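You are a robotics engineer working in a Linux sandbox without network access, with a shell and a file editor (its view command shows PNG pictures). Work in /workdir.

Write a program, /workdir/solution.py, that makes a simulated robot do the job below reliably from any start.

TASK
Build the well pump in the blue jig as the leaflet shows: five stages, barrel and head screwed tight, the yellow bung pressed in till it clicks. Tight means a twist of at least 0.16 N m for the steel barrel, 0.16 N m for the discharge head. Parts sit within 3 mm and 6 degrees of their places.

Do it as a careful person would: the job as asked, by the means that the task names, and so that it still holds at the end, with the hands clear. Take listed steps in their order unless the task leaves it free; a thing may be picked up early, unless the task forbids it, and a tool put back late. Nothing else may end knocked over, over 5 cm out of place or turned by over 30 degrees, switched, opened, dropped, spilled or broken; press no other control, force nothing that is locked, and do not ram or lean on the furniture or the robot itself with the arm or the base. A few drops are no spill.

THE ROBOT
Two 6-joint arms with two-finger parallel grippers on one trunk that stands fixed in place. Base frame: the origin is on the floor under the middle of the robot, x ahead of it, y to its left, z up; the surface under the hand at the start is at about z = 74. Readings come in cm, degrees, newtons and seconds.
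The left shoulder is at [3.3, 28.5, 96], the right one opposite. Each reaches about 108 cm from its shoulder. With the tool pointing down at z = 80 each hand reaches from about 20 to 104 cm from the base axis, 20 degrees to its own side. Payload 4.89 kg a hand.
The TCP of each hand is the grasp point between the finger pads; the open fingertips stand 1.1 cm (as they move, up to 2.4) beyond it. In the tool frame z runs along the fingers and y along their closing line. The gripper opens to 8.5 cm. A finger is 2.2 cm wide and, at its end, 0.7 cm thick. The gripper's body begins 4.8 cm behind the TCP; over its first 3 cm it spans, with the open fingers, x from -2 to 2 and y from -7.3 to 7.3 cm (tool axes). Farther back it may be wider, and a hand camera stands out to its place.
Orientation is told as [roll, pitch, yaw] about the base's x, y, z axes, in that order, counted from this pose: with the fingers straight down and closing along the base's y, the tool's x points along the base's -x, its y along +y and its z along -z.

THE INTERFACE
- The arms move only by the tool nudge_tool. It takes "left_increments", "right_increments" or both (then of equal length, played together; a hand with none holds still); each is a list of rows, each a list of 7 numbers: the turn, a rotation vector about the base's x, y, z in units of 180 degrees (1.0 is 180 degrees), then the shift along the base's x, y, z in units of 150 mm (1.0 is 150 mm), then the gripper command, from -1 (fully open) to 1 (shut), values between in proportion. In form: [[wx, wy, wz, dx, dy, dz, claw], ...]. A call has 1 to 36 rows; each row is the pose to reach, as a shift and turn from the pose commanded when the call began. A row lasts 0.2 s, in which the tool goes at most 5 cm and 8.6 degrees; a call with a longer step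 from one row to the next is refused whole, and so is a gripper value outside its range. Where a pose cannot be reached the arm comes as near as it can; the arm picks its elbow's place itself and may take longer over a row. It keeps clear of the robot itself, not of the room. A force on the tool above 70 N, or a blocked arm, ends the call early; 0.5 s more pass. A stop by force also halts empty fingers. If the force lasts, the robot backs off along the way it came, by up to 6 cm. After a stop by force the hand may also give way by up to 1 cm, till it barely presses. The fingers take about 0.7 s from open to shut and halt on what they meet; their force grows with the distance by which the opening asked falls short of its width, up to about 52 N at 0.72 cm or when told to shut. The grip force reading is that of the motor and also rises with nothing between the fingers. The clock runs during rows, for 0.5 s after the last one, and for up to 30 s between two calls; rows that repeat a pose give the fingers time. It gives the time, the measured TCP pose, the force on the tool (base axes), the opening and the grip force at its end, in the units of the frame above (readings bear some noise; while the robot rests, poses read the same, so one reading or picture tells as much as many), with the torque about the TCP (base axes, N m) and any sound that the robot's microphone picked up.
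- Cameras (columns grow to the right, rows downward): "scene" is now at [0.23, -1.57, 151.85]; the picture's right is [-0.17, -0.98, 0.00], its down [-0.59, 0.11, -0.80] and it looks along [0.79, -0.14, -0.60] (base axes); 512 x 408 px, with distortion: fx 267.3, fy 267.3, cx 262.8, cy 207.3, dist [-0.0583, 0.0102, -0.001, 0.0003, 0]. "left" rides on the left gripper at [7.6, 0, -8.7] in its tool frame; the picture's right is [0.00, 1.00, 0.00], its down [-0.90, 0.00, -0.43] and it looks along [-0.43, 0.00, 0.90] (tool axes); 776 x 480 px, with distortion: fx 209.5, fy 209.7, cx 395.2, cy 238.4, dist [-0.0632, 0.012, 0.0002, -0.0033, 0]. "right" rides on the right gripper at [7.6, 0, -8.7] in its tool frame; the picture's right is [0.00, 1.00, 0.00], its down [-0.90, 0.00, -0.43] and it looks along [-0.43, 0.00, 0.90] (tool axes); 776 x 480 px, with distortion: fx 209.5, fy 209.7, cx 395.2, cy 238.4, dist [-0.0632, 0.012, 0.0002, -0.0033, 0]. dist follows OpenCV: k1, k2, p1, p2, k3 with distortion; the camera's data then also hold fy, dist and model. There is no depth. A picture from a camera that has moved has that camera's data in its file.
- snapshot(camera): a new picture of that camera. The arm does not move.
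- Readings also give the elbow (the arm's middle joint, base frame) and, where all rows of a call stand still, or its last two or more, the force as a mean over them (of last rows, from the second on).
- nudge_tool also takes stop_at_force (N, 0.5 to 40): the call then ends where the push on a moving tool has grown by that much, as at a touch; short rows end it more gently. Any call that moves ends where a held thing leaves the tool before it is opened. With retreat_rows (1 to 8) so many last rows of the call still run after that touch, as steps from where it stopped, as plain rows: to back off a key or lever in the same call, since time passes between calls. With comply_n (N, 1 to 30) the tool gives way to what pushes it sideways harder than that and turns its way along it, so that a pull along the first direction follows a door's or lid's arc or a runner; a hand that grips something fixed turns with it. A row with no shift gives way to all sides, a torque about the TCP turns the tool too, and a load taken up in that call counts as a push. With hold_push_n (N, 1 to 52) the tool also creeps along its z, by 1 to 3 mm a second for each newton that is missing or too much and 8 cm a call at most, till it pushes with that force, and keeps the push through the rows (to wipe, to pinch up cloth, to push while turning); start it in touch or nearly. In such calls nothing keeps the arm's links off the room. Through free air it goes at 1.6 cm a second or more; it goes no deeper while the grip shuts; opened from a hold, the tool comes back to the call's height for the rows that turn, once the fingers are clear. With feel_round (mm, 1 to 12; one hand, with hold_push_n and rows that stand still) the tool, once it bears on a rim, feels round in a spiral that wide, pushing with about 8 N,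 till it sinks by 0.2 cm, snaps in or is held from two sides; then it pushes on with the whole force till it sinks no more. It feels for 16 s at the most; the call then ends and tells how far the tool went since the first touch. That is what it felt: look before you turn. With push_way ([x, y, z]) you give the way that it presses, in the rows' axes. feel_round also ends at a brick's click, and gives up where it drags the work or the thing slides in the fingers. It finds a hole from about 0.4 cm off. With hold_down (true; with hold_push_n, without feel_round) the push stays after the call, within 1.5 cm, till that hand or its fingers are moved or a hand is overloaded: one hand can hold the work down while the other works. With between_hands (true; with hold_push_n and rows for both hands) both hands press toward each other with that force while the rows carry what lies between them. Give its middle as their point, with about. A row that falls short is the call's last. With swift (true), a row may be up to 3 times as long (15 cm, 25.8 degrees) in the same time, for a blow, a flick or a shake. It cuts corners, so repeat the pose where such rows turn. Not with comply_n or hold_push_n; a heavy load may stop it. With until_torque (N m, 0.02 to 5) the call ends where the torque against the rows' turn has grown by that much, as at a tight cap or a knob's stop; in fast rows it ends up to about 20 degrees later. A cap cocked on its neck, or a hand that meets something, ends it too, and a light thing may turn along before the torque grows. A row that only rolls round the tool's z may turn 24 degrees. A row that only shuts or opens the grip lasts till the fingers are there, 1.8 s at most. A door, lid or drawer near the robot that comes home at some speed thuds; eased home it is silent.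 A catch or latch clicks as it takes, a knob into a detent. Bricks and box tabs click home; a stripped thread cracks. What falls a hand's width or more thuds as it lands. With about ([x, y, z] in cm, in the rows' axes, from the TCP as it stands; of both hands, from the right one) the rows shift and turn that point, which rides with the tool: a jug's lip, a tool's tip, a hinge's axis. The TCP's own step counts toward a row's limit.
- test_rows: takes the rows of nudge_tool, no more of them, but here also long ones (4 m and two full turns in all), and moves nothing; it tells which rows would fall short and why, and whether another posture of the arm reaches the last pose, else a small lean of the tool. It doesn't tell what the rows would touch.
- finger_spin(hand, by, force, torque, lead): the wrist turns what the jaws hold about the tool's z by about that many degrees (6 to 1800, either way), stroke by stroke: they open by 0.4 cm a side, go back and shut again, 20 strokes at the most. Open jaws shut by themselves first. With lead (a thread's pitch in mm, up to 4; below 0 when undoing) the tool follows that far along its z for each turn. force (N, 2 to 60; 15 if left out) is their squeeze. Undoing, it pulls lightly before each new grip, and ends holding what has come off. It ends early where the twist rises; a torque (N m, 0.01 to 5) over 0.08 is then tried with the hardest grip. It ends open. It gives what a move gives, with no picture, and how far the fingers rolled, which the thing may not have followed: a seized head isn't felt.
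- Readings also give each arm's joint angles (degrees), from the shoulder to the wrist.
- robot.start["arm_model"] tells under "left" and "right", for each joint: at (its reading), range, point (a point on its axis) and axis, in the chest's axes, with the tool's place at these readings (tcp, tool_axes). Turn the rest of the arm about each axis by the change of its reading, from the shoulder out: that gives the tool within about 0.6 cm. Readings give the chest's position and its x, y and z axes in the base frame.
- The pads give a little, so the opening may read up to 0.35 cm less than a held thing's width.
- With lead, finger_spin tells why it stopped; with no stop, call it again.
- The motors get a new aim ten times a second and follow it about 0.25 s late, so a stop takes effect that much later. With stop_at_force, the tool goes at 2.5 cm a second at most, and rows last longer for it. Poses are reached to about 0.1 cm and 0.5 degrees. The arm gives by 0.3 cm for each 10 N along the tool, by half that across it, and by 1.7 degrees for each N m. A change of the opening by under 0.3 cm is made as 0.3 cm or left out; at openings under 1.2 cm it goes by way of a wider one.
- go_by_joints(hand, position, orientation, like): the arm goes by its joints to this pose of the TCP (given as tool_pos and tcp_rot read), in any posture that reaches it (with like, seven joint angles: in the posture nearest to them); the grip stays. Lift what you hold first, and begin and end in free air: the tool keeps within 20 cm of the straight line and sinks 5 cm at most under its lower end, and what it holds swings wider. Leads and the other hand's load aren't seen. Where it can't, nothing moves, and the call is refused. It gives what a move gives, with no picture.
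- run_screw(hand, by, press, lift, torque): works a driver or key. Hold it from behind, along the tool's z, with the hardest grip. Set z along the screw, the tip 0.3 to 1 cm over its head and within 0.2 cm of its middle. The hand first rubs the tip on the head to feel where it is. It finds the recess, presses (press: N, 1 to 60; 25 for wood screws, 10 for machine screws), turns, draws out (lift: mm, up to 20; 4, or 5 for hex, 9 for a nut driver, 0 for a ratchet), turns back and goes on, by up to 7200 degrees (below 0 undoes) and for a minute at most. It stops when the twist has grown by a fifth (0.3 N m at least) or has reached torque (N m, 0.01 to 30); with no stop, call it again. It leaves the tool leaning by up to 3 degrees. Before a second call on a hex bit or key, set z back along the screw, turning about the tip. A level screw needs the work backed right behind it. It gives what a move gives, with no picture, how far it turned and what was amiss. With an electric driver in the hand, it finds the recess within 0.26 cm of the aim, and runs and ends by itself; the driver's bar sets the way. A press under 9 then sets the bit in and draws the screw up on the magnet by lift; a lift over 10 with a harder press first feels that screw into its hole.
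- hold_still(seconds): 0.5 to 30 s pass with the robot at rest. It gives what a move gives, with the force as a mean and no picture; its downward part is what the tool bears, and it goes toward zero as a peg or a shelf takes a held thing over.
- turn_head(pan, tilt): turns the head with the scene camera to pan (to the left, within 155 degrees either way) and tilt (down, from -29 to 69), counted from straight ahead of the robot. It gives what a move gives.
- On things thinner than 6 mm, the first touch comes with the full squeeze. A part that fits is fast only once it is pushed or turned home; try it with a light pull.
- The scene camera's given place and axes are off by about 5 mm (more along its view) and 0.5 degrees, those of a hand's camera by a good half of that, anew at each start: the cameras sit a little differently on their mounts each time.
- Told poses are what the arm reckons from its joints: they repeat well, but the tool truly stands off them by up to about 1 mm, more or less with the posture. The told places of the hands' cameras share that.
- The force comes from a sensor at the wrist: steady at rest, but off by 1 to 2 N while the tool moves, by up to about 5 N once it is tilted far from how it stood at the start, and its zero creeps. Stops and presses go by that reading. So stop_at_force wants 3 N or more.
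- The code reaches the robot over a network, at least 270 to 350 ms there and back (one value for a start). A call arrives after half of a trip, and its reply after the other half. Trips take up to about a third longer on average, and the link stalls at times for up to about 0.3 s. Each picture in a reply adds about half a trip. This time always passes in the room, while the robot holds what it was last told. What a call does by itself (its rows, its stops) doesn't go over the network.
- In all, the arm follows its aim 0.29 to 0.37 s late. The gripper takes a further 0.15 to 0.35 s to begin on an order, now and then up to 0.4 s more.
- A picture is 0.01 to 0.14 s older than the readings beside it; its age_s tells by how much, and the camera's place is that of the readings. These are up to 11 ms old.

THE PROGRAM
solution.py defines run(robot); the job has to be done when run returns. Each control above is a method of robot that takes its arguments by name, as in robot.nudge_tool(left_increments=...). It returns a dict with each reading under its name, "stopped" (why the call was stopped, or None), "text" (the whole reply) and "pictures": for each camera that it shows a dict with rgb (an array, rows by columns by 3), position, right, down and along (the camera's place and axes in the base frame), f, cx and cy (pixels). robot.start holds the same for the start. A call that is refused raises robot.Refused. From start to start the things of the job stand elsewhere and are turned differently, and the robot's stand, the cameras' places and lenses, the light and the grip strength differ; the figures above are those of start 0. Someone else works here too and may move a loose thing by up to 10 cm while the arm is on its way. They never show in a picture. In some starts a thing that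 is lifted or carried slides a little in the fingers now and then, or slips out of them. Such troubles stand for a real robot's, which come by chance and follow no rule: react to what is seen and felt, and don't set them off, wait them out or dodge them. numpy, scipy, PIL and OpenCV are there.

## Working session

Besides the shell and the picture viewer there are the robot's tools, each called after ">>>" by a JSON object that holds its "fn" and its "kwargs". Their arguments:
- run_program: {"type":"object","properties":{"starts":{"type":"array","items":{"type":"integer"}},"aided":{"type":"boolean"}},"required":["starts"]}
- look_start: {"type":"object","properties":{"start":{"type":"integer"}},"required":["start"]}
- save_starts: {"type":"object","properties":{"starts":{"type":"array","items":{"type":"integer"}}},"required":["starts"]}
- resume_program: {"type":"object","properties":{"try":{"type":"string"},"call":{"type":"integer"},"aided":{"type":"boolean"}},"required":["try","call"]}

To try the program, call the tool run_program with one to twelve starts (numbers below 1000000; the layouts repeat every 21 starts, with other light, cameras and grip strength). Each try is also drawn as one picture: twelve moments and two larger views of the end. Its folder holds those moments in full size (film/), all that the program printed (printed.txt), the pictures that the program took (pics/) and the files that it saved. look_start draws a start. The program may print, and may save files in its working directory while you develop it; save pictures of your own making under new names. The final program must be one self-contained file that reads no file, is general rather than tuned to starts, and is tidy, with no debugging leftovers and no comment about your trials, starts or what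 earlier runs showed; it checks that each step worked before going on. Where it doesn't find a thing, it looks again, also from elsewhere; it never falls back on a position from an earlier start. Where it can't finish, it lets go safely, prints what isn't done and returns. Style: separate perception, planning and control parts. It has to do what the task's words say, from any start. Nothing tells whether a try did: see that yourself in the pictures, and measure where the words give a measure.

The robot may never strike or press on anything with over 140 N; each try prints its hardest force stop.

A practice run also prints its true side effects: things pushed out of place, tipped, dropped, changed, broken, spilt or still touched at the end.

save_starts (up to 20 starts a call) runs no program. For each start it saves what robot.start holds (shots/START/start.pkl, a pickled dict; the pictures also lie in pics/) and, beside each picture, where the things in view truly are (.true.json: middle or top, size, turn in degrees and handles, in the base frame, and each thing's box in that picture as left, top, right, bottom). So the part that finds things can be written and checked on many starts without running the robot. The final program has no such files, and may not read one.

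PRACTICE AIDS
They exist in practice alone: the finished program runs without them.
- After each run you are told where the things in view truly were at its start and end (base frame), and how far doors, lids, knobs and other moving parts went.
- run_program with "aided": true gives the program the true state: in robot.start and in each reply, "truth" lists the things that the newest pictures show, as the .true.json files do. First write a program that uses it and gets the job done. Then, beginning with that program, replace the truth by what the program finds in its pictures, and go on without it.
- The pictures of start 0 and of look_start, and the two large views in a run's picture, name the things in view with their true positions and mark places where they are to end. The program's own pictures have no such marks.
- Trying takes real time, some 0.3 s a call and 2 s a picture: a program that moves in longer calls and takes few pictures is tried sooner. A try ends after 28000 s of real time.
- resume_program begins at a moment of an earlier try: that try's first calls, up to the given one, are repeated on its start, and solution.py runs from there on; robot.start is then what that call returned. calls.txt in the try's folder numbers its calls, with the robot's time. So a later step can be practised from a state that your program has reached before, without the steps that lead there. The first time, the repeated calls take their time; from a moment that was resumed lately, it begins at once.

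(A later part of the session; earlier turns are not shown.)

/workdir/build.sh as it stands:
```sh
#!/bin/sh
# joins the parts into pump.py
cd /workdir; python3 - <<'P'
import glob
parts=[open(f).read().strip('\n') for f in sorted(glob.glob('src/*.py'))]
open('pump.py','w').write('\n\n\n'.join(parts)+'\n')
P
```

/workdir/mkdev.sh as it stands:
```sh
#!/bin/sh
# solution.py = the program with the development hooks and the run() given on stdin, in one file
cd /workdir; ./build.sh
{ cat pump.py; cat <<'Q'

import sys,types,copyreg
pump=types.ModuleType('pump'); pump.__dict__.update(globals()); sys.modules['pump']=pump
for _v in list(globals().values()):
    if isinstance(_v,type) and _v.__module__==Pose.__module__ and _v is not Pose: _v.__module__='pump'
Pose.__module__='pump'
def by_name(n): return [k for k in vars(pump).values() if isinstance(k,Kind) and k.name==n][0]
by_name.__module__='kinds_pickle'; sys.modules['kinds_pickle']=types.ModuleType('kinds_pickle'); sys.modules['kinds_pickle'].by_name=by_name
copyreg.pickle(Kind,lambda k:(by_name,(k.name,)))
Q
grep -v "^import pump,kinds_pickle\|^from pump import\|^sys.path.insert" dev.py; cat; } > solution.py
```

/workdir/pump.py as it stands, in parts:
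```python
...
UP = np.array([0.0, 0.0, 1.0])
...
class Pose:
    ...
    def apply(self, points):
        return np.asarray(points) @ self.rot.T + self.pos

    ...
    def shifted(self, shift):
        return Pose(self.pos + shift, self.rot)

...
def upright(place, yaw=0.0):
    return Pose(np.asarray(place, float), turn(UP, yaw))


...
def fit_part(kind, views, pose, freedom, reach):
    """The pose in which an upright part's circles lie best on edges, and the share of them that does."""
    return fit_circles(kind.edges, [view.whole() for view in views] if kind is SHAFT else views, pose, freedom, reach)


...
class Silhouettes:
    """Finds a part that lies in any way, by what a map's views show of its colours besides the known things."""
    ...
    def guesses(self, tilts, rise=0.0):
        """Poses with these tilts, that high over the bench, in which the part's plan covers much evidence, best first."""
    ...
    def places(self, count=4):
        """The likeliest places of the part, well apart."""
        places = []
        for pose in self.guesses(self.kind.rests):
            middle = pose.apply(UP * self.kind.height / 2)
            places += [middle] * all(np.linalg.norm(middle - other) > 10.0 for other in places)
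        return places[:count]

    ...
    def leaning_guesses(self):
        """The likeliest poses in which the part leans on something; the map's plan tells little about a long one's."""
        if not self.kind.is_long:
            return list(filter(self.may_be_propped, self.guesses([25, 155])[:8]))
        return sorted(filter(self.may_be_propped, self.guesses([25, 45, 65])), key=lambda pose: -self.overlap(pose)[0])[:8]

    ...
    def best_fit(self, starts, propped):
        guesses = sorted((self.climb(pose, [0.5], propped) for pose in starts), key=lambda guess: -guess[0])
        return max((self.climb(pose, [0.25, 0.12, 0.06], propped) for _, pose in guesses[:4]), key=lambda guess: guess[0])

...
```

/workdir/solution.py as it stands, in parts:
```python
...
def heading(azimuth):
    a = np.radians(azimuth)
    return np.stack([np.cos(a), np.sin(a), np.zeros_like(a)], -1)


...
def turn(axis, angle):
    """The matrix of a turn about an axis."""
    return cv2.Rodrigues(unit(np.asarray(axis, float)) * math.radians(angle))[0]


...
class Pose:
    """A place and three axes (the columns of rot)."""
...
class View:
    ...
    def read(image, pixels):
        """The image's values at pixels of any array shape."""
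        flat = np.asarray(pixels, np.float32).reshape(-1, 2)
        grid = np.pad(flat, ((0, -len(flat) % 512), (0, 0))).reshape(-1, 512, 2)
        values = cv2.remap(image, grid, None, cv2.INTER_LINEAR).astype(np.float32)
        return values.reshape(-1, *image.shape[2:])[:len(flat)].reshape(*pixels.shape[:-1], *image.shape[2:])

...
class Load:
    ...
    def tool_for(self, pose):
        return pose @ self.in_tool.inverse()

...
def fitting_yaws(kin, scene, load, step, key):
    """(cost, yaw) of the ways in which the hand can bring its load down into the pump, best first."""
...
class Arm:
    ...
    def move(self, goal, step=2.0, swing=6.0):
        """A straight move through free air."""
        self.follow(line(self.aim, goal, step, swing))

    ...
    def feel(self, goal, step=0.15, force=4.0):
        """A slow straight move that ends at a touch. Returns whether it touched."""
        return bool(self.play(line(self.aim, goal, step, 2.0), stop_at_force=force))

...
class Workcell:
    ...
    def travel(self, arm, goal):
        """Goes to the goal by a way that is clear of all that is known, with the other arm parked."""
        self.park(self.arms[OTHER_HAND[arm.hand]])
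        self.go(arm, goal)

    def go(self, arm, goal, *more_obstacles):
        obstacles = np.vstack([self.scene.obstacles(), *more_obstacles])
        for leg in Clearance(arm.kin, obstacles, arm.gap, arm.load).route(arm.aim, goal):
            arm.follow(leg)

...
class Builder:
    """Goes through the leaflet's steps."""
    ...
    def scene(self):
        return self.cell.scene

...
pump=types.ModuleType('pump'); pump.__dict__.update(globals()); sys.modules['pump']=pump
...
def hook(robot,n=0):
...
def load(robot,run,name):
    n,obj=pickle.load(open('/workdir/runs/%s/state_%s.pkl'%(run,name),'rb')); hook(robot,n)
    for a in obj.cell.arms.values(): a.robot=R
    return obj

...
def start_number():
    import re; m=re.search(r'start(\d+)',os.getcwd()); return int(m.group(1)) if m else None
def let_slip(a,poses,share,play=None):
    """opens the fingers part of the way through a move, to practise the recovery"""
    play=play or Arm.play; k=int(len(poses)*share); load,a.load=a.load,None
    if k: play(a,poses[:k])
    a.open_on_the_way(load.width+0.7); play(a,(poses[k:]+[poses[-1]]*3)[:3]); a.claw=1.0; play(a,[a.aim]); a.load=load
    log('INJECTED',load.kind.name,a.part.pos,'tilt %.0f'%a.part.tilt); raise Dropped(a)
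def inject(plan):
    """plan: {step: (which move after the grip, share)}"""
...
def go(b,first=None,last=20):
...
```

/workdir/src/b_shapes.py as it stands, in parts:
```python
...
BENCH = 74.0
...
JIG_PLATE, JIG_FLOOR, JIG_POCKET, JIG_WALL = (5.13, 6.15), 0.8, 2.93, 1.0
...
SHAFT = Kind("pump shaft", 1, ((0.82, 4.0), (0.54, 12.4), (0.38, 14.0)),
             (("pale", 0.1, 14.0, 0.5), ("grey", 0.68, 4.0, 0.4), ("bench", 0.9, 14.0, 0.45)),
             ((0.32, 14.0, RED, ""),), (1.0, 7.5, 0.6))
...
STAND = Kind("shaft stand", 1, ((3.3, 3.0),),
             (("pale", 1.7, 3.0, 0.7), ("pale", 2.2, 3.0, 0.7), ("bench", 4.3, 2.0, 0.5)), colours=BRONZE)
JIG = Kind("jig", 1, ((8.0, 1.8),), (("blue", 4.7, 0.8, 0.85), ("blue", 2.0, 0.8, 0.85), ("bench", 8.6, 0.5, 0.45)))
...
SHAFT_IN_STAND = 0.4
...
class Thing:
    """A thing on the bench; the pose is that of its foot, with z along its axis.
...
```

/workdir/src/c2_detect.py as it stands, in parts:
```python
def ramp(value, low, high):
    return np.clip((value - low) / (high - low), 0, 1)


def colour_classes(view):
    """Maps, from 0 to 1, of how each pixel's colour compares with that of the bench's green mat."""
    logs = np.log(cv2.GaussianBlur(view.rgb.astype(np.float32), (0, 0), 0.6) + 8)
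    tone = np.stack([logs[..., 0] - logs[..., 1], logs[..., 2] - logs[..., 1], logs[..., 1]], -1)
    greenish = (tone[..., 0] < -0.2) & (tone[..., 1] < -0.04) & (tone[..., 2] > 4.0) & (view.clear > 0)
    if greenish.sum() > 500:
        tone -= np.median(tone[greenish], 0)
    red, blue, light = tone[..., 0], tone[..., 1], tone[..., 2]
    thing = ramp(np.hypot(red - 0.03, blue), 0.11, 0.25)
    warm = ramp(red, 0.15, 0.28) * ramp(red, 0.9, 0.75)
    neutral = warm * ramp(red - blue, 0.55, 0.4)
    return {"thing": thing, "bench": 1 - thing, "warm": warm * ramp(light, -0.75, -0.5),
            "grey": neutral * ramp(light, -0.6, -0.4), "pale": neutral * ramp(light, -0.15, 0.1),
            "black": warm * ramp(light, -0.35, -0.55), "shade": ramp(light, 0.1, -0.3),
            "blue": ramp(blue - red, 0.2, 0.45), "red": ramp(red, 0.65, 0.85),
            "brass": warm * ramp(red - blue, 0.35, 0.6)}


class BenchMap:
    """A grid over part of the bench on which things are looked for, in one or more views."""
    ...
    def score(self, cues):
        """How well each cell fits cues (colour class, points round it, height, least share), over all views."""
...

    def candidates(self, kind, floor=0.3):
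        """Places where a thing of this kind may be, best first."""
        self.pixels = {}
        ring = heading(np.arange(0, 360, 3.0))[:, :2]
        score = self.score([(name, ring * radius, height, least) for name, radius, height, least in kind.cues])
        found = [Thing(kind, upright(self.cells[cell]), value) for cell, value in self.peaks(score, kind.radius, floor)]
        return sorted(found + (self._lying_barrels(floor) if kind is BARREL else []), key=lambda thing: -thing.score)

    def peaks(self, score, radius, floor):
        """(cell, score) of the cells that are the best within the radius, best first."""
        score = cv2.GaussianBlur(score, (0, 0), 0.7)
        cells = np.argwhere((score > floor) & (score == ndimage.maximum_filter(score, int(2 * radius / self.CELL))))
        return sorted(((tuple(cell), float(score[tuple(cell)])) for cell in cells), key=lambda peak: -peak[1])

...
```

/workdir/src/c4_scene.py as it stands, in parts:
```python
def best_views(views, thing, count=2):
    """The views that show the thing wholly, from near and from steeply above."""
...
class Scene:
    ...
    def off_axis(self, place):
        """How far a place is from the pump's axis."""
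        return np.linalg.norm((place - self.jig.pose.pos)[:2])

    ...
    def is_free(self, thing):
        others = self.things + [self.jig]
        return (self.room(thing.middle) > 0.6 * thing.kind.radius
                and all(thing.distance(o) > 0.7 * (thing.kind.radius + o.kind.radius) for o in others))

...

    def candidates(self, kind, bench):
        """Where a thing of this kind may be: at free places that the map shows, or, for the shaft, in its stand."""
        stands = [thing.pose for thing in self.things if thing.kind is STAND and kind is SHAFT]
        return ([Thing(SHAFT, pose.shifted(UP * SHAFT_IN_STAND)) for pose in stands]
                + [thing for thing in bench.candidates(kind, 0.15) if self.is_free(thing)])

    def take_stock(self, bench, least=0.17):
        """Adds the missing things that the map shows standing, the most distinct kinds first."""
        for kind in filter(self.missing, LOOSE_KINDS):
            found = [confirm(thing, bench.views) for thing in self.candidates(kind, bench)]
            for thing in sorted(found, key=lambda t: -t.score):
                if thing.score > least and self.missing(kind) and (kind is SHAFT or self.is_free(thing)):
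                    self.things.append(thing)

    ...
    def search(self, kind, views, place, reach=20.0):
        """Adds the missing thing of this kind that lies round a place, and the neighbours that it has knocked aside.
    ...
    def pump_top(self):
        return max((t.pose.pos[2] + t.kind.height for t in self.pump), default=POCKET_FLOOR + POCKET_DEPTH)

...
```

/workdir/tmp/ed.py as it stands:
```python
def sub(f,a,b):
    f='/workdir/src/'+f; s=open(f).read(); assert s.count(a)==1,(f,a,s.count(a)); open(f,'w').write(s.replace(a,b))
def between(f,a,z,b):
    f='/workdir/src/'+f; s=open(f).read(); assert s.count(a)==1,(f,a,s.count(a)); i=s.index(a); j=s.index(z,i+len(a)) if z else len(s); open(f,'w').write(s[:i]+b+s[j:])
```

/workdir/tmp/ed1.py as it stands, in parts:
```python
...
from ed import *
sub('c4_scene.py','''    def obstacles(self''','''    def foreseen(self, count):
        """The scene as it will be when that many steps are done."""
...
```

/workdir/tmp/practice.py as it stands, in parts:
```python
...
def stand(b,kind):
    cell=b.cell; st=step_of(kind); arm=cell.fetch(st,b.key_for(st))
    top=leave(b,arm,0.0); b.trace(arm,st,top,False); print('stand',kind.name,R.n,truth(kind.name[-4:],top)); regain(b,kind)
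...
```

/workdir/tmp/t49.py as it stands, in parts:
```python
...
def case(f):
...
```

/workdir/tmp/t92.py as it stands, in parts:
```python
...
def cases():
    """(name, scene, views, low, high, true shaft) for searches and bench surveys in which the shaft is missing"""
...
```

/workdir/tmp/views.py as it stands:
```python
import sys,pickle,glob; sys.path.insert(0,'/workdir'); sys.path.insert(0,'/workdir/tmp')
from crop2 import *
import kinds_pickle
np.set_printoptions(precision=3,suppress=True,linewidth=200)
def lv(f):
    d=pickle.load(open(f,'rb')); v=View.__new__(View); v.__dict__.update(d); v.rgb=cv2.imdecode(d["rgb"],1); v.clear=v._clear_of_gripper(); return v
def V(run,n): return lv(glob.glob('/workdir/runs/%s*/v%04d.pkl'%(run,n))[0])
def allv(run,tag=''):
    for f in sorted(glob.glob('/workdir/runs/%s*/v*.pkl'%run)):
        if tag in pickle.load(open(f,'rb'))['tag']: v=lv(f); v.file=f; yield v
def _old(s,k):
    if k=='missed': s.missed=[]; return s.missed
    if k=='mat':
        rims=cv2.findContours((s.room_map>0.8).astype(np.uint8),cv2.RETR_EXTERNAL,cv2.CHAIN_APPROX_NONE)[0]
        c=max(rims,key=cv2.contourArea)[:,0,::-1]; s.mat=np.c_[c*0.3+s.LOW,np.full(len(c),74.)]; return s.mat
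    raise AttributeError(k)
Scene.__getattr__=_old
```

```bash
cd /workdir && python3 - <<'P'
import sys; sys.path.insert(0,'tmp')
from ed import *
sub('c2_detect.py','''    def candidates(self, kind, floor=0.3):
        """Places where a thing of this kind may be, best first."""''','''    def candidates(self, kind, floor=0.3, rise=0.0):
        """Places where a thing of this kind may be, with its foot that high over the bench, best first."""''')
sub('c2_detect.py','''        score = self.score([(name, ring * radius, height, least) for name, radius, height, least in kind.cues])
        found = [Thing(kind, upright(self.cells[cell]), value) for cell, value in self.peaks(score, kind.radius, floor)]
''','''        score = self.score([(name, ring * radius, height + rise, least) for name, radius, height, least in kind.cues])
        found = [Thing(kind, upright(self.cells[cell] + UP * rise), value)
                 for cell, value in self.peaks(score, kind.radius, floor)]
''')
sub('c2_detect.py','''    neutral = warm * ramp(red - blue, 0.55, 0.4)
''','''    neutral = warm * ramp(red - blue, 0.55, 0.4)
    pale = neutral * ramp(light, -0.15, 0.1)
''')
sub('c2_detect.py','''"pale": neutral * ramp(light, -0.15, 0.1),''','''"pale": pale, "dull": 1 - pale,''')
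sub('b_shapes.py','''("bench", 0.9, 14.0, 0.45)),''','''("dull", 0.75, 14.0, 0.45)),''')
between('c4_scene.py','''    def candidates(self, kind, bench):''','''    def take_stock(''','''    def fallen_shafts(self, bench):
        """Yields the places at which several views agree that the shaft has landed upright: on mat, jig or pump."""
        for rise in (0.0, JIG_FLOOR, JIG_FLOOR + JIG_WALL, self.pump_top() - BENCH) if len(bench.views) > 1 else ():
            for thing in bench.candidates(SHAFT, 0.15, rise):
                if self.off_axis(thing.middle) < JIG.radius if rise else self.is_free(thing):
                    freedom = [0.4, 0.4, 0.4 * (rise > 0), 0, 0, 0]
                    pose, support = fit_part(SHAFT, best_views(bench.views, thing, 3), thing.pose, freedom, 0.0)
                    if support > 0.7:
                        yield Thing(SHAFT, pose, support * math.sqrt(thing.score))

    def candidates(self, kind, bench):
        """Where a thing of this kind may be: at free places that the map shows, or, for the shaft, in its stand."""
        if kind is not SHAFT:
            return [thing for thing in bench.candidates(kind, 0.15) if self.is_free(thing)]
        stands = [thing.pose for thing in self.things if thing.kind is STAND]
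        return [*(Thing(SHAFT, pose.shifted(UP * SHAFT_IN_STAND)) for pose in stands), *self.fallen_shafts(bench)]

''')
P
./build.sh; cat > tmp/t95.py <<'P'
import sys; sys.path.insert(0,'/workdir/tmp')
from t92 import *
for k,(name,s,views,lo,hi,tr,place) in enumerate(cases()):
    if k%2!=int(sys.argv[1]): continue
    t0=time.time(); s=copy.copy(s); s.things=[t for t in s.things if t.kind is not SHAFT]; extra=''
    if place is None:
        b=BenchMap(views,lo,hi); s.take_stock(b); th=next((t for t in s.things if t.kind is SHAFT),None)
        if not th: extra='places '+str([round(float(np.linalg.norm(p-tr['centre'])),1) for p in Silhouettes(SHAFT,b,s).places()])
    else: th=s.search(SHAFT,views,place,(hi-lo)[0]/2)
    inside=bool(np.all(lo<tr['centre'][:2]) and np.all(hi>tr['centre'][:2]))
    print('%-20s'%name,'%2.0fs'%(time.time()-t0),'true',(tr['tilt'],tr['foot_top_z'][0]) if inside else '-','est',th and (round(th.pose.tilt),round(float(th.score),2),'T' if th.tumbled else 'S',(th.middle-tr['centre']).round(1).tolist()),extra,flush=True)
P
(python3 tmp/t95.py 0 > tmp/r0.txt 2>&1 & python3 tmp/t95.py 1 > tmp/r1.txt 2>&1; wait); sort tmp/r0.txt tmp/r1.txt
```

```text
021_start69_180       1s true (0, 74.4) est (0, 1.0, 'S', [-0.0, -0.0, -0.0]) 
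021_start69_234       2s true - est (92, 0.37, 'T', [21.3, 39.9, -6.7]) 
021_start69_243       1s true - est None 
021_start69_253       2s true - est (92, 0.34, 'T', [21.4, 40.0, -6.7]) 
021_start69_262       1s true - est (92, 0.3, 'T', [21.5, 40.0, -6.7]) 
021_start69_272       0s true - est (0, 0.5, 'S', [-0.1, -0.0, -0.0]) 
021_start69_283       2s true - est None 
021_start71_194       1s true (0, 74.0) est (0, 0.77, 'S', [-0.0, -0.0, 0.0]) 
021_start71_247       2s true - est (92, 0.54, 'T', [27.2, -74.3, -6.3]) 
021_start71_256       1s true - est (92, 0.38, 'T', [29.2, -74.5, -6.3]) 
021_start71_276       2s true - est (92, 0.53, 'T', [27.3, -74.4, -6.3]) 
021_start71_287       1s true - est (92, 0.36, 'T', [30.6, -74.5, -6.3]) 
021_start72_234       3s true (93, 73.1) est (92, 0.53, 'T', [0.1, 0.1, -0.1]) 
021_start72_248       2s true (93, 73.1) est (92, 0.68, 'T', [0.1, 0.0, -0.1]) 
021_start72_275       1s true (0, 74.0) est (0, 0.83, 'S', [-0.1, 0.1, -0.0]) 
021_start72_329       2s true - est (92, 0.42, 'T', [31.8, 44.8, -6.3]) 
021_start72_338       1s true - est (92, 0.36, 'T', [31.9, 44.9, -6.3]) 
022_start84_276       1s true (0, 74.0) est (0, 0.86, 'S', [0.1, 0.0, -0.0]) 
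022_start84_285       0s true (0, 74.0) est (0, 0.88, 'S', [0.0, 0.0, -0.0]) 
022_start86_275       0s true (0, 74.0) est (0, 0.76, 'S', [-0.0, 0.0, -0.0]) 
022_start86_284       0s true (0, 74.0) est (0, 0.86, 'S', [-0.0, -0.0, 0.0]) 
022_start90_274       1s true (0, 74.0) est (0, 0.85, 'S', [0.0, 0.0, -0.0]) 
022_start90_283       1s true (0, 74.0) est (0, 0.85, 'S', [-0.0, -0.0, 0.0]) 
023_start107_192      3s true (93, 73.4) est (92, 0.56, 'T', [-0.0, 0.2, -0.1]) 
023_start107_206      2s true (93, 73.4) est (92, 0.7, 'T', [-0.1, -0.1, -0.1]) 
023_start107_231      3s true (93, 73.4) est (92, 0.71, 'T', [-0.1, 0.2, -0.1]) 
023_start107_242      1s true (93, 73.4) est (92, 0.7, 'T', [-0.1, 0.0, -0.1]) 
023_start107_267      1s true (0, 74.0) est (0, 0.74, 'S', [0.0, 0.1, -0.0]) 
023_start107_277      0s true (0, 74.0) est (0, 0.84, 'S', [0.0, 0.1, -0.0]) 
023_start108_235      1s true (0, 74.0) est (0, 0.74, 'S', [0.0, 0.0, -0.0]) 
023_start108_244      1s true (0, 74.0) est (0, 0.78, 'S', [-0.0, 0.1, -0.0]) 
033_start147_246      1s true (0, 74.0) est (0, 0.67, 'S', [-0.1, -0.1, 0.0]) 
033_start147_255      0s true (0, 74.0) est (0, 0.87, 'S', [-0.1, -0.1, 0.0]) 
033_start147_bench    9s true (0, 74.4) est (0, 1.0, 'S', [-0.0, -0.1, -0.0]) 
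033_start148_193      1s true (0, 74.0) est (0, 0.74, 'S', [0.0, -0.0, -0.0]) 
033_start148_202      1s true (0, 74.0) est (0, 0.84, 'S', [0.1, 0.0, -0.0]) 
033_start149_230      1s true (0, 74.0) est (0, 0.85, 'S', [-0.0, 0.1, -0.0]) 
033_start149_239      0s true (0, 74.0) est (0, 0.8, 'S', [-0.0, 0.1, -0.0]) 
033_start150_193      1s true (0, 75.0) est (0, 0.79, 'S', [0.0, -0.0, -0.1]) 
033_start150_bench    8s true (0, 75.0) est None places [20.8, 2.8, 69.6, 81.9]
033_start151_210      3s true (102, 73.2) est (92, 0.65, 'T', [0.2, 0.2, -1.1]) 
033_start151_219      1s true - est None 
033_start151_bench    9s true (102, 73.2) est None places [1.1, 72.8, 71.7, 71.7]
033_start152_195      3s true (97, 73.1) est (92, 0.49, 'T', [0.0, 0.3, -0.6]) 
033_start152_204      2s true (97, 73.1) est (92, 0.61, 'T', [0.2, -0.1, -0.6]) 
033_start152_228      1s true (0, 74.0) est (0, 0.76, 'S', [-0.1, 0.1, -0.0]) 
033_start152_237      0s true (0, 74.0) est (0, 0.76, 'S', [-0.1, 0.2, -0.0]) 
033_start153_193      1s true (0, 80.2) est (0, 0.78, 'S', [-0.0, -0.1, 0.1]) 
033_start153_bench    9s true (0, 80.2) est None places [6.7, 64.4, 75.9, 24.9]
033_start155_192      1s true (0, 75.0) est (0, 0.8, 'S', [0.0, -0.1, 0.2]) 
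033_start155_201      1s true (0, 75.0) est (0, 0.62, 'S', [0.0, -0.1, 0.1]) 
033_start155_bench    6s true (0, 75.0) est (0, 0.47, 'S', [0.2, -0.2, -0.2]) 
033_start156_202      1s true (0, 80.2) est (0, 0.7, 'S', [-0.1, -0.1, -0.2]) 
033_start156_212      1s true (0, 80.2) est None 
033_start156_bench    8s true (0, 80.2) est None places [71.4, 6.3, 34.1, 71.8]
033_start157_198      1s true (0, 75.0) est (0, 0.76, 'S', [-0.0, 0.0, -0.2]) 
033_start157_bench    7s true (0, 75.0) est None places [34.0, 2.6, 86.8, 67.7]
```

```bash
cd /workdir && cat > tmp/t96.py <<'P'
import sys; sys.path.insert(0,'/workdir/tmp')
from t49 import *
for a in sys.argv[1:]:
    st,n=a.split('_'); f=glob.glob('runs/0[23][0-9]_start%s/search_%s.pkl'%(st,n))[-1]
    s,kind,place,views,mine,wrong=case(f); S=Silhouettes(kind,BenchMap(views,place[:2]-20,place[:2]+20),s); tr=mine[0]
    starts=[p for t in kind.rests for p in S.guesses([t])[:6]]; m,p=S.best_fit(starts,False)
    def show(n,m,p): print(' ',n,'%.2f'%m,'tilt %.0f'%p.tilt,(p.apply(UP*kind.height/2)-tr['centre']).round(1))
    print(a,tr['tilt']); show('flat',m,p); show('propped from flat',*S.best_fit([p],True)); show('lean',*S.best_fit(S.leaning_guesses(),True))
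    r=list(filter(S.may_be_propped,S.guesses(kind.rests,1.8)[:4]))
    if r: show('raised',*S.best_fit(r,True))
P
python3 tmp/t96.py 151_210 152_195 152_204 107_192 72_234
```

```text
151_210 102
  flat 35.74 tilt 92 [ 0.2  0.2 -1.1]
  propped from flat 35.91 tilt 96 [ 0.2  0.2 -0.7]
  lean 35.96 tilt 96 [ 0.2  0.2 -0.6]
  raised 35.91 tilt 97 [ 0.1  0.2 -0.5]
152_195 97
  flat 25.02 tilt 92 [ 0.   0.3 -0.6]
  propped from flat 25.02 tilt 92 [ 0.   0.3 -0.6]
  lean 25.02 tilt 92 [ 0.   0.3 -0.6]
  raised 24.95 tilt 92 [-0.   0.3 -0.5]
152_204 97
  flat 36.67 tilt 92 [ 0.2 -0.1 -0.6]
  propped from flat 37.78 tilt 95 [ 0.1 -0.1 -0.3]
  lean 37.67 tilt 95 [ 0.  -0.1 -0.2]
  raised 37.83 tilt 96 [ 0.  -0.1 -0.2]
107_192 93
  flat 23.57 tilt 92 [ 0.   0.2 -0.1]
  propped from flat 23.58 tilt 92 [ 0.   0.2 -0.1]
  lean 17.58 tilt 77 [0.6 0.8 1.6]
  raised 22.05 tilt 92 [0.2 0.3 0.6]
72_234 93
  flat 25.61 tilt 92 [ 0.1  0.1 -0.1]
  propped from flat 25.61 tilt 92 [ 0.1  0.1 -0.1]
  lean 25.49 tilt 90 [0.1 0.1 0. ]
  raised 25.56 tilt 92 [ 0.1  0.1 -0. ]
```

```bash
cd /workdir && ./mkdev.sh <<'P'
def lean_once(tilt,side):
    """lets the shaft slip where it comes to lean on the housing"""
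    line_up=Builder.line_up; st={'left':1}
    def line_up2(s,arm,step):
        if step.kind is not SHAFT or not st['left']: return line_up(s,arm,step)
        st['left']=0; yaw=fitting_yaws(arm.kin,s.scene,arm.load,step,0.0)[0][1]; az=yaw+arm.load.way+side; t=math.radians(tilt)
        dist=2.76+(5.2-0.82*math.sin(t))*math.tan(t)+0.6/math.cos(t)+0.3
        foot=s.scene.jig.pose.pos-heading(az)*dist+UP*(1.2+0.82*math.sin(t))
        up=Pose(foot+UP*7,turn(UP,yaw)); goal=Pose(foot,turn(heading(az+90),tilt)@turn(UP,yaw))
        s.cell.travel(arm,arm.load.tool_for(up)); arm.move(arm.load.tool_for(goal.shifted(UP*4))); arm.feel(arm.load.tool_for(goal),0.4,5.0)
        let_slip(arm,[arm.aim.shifted(-arm.aim.axis*k) for k in (0.0,0.0,2.5)],0.0)
    Builder.line_up=line_up2
def run(robot):
    n=start_number(); b=Builder(hook(robot))
    if n in (147,148,149,158,154): lean_once(*{147:(35,0),148:(25,40),149:(40,-40),158:(20,-20),154:(30,70)}[n])
    else: inject({2:{150:(3,0.6),151:(3,1.0),152:(4,0.3),153:(4,0.55),155:(3,1.0),156:(4,0.5),157:(3,0.8)}[n]})
    go(b,last=3)
P
python3 -c "import ast;ast.parse(open('solution.py').read())"
```

```text
(no output)
```

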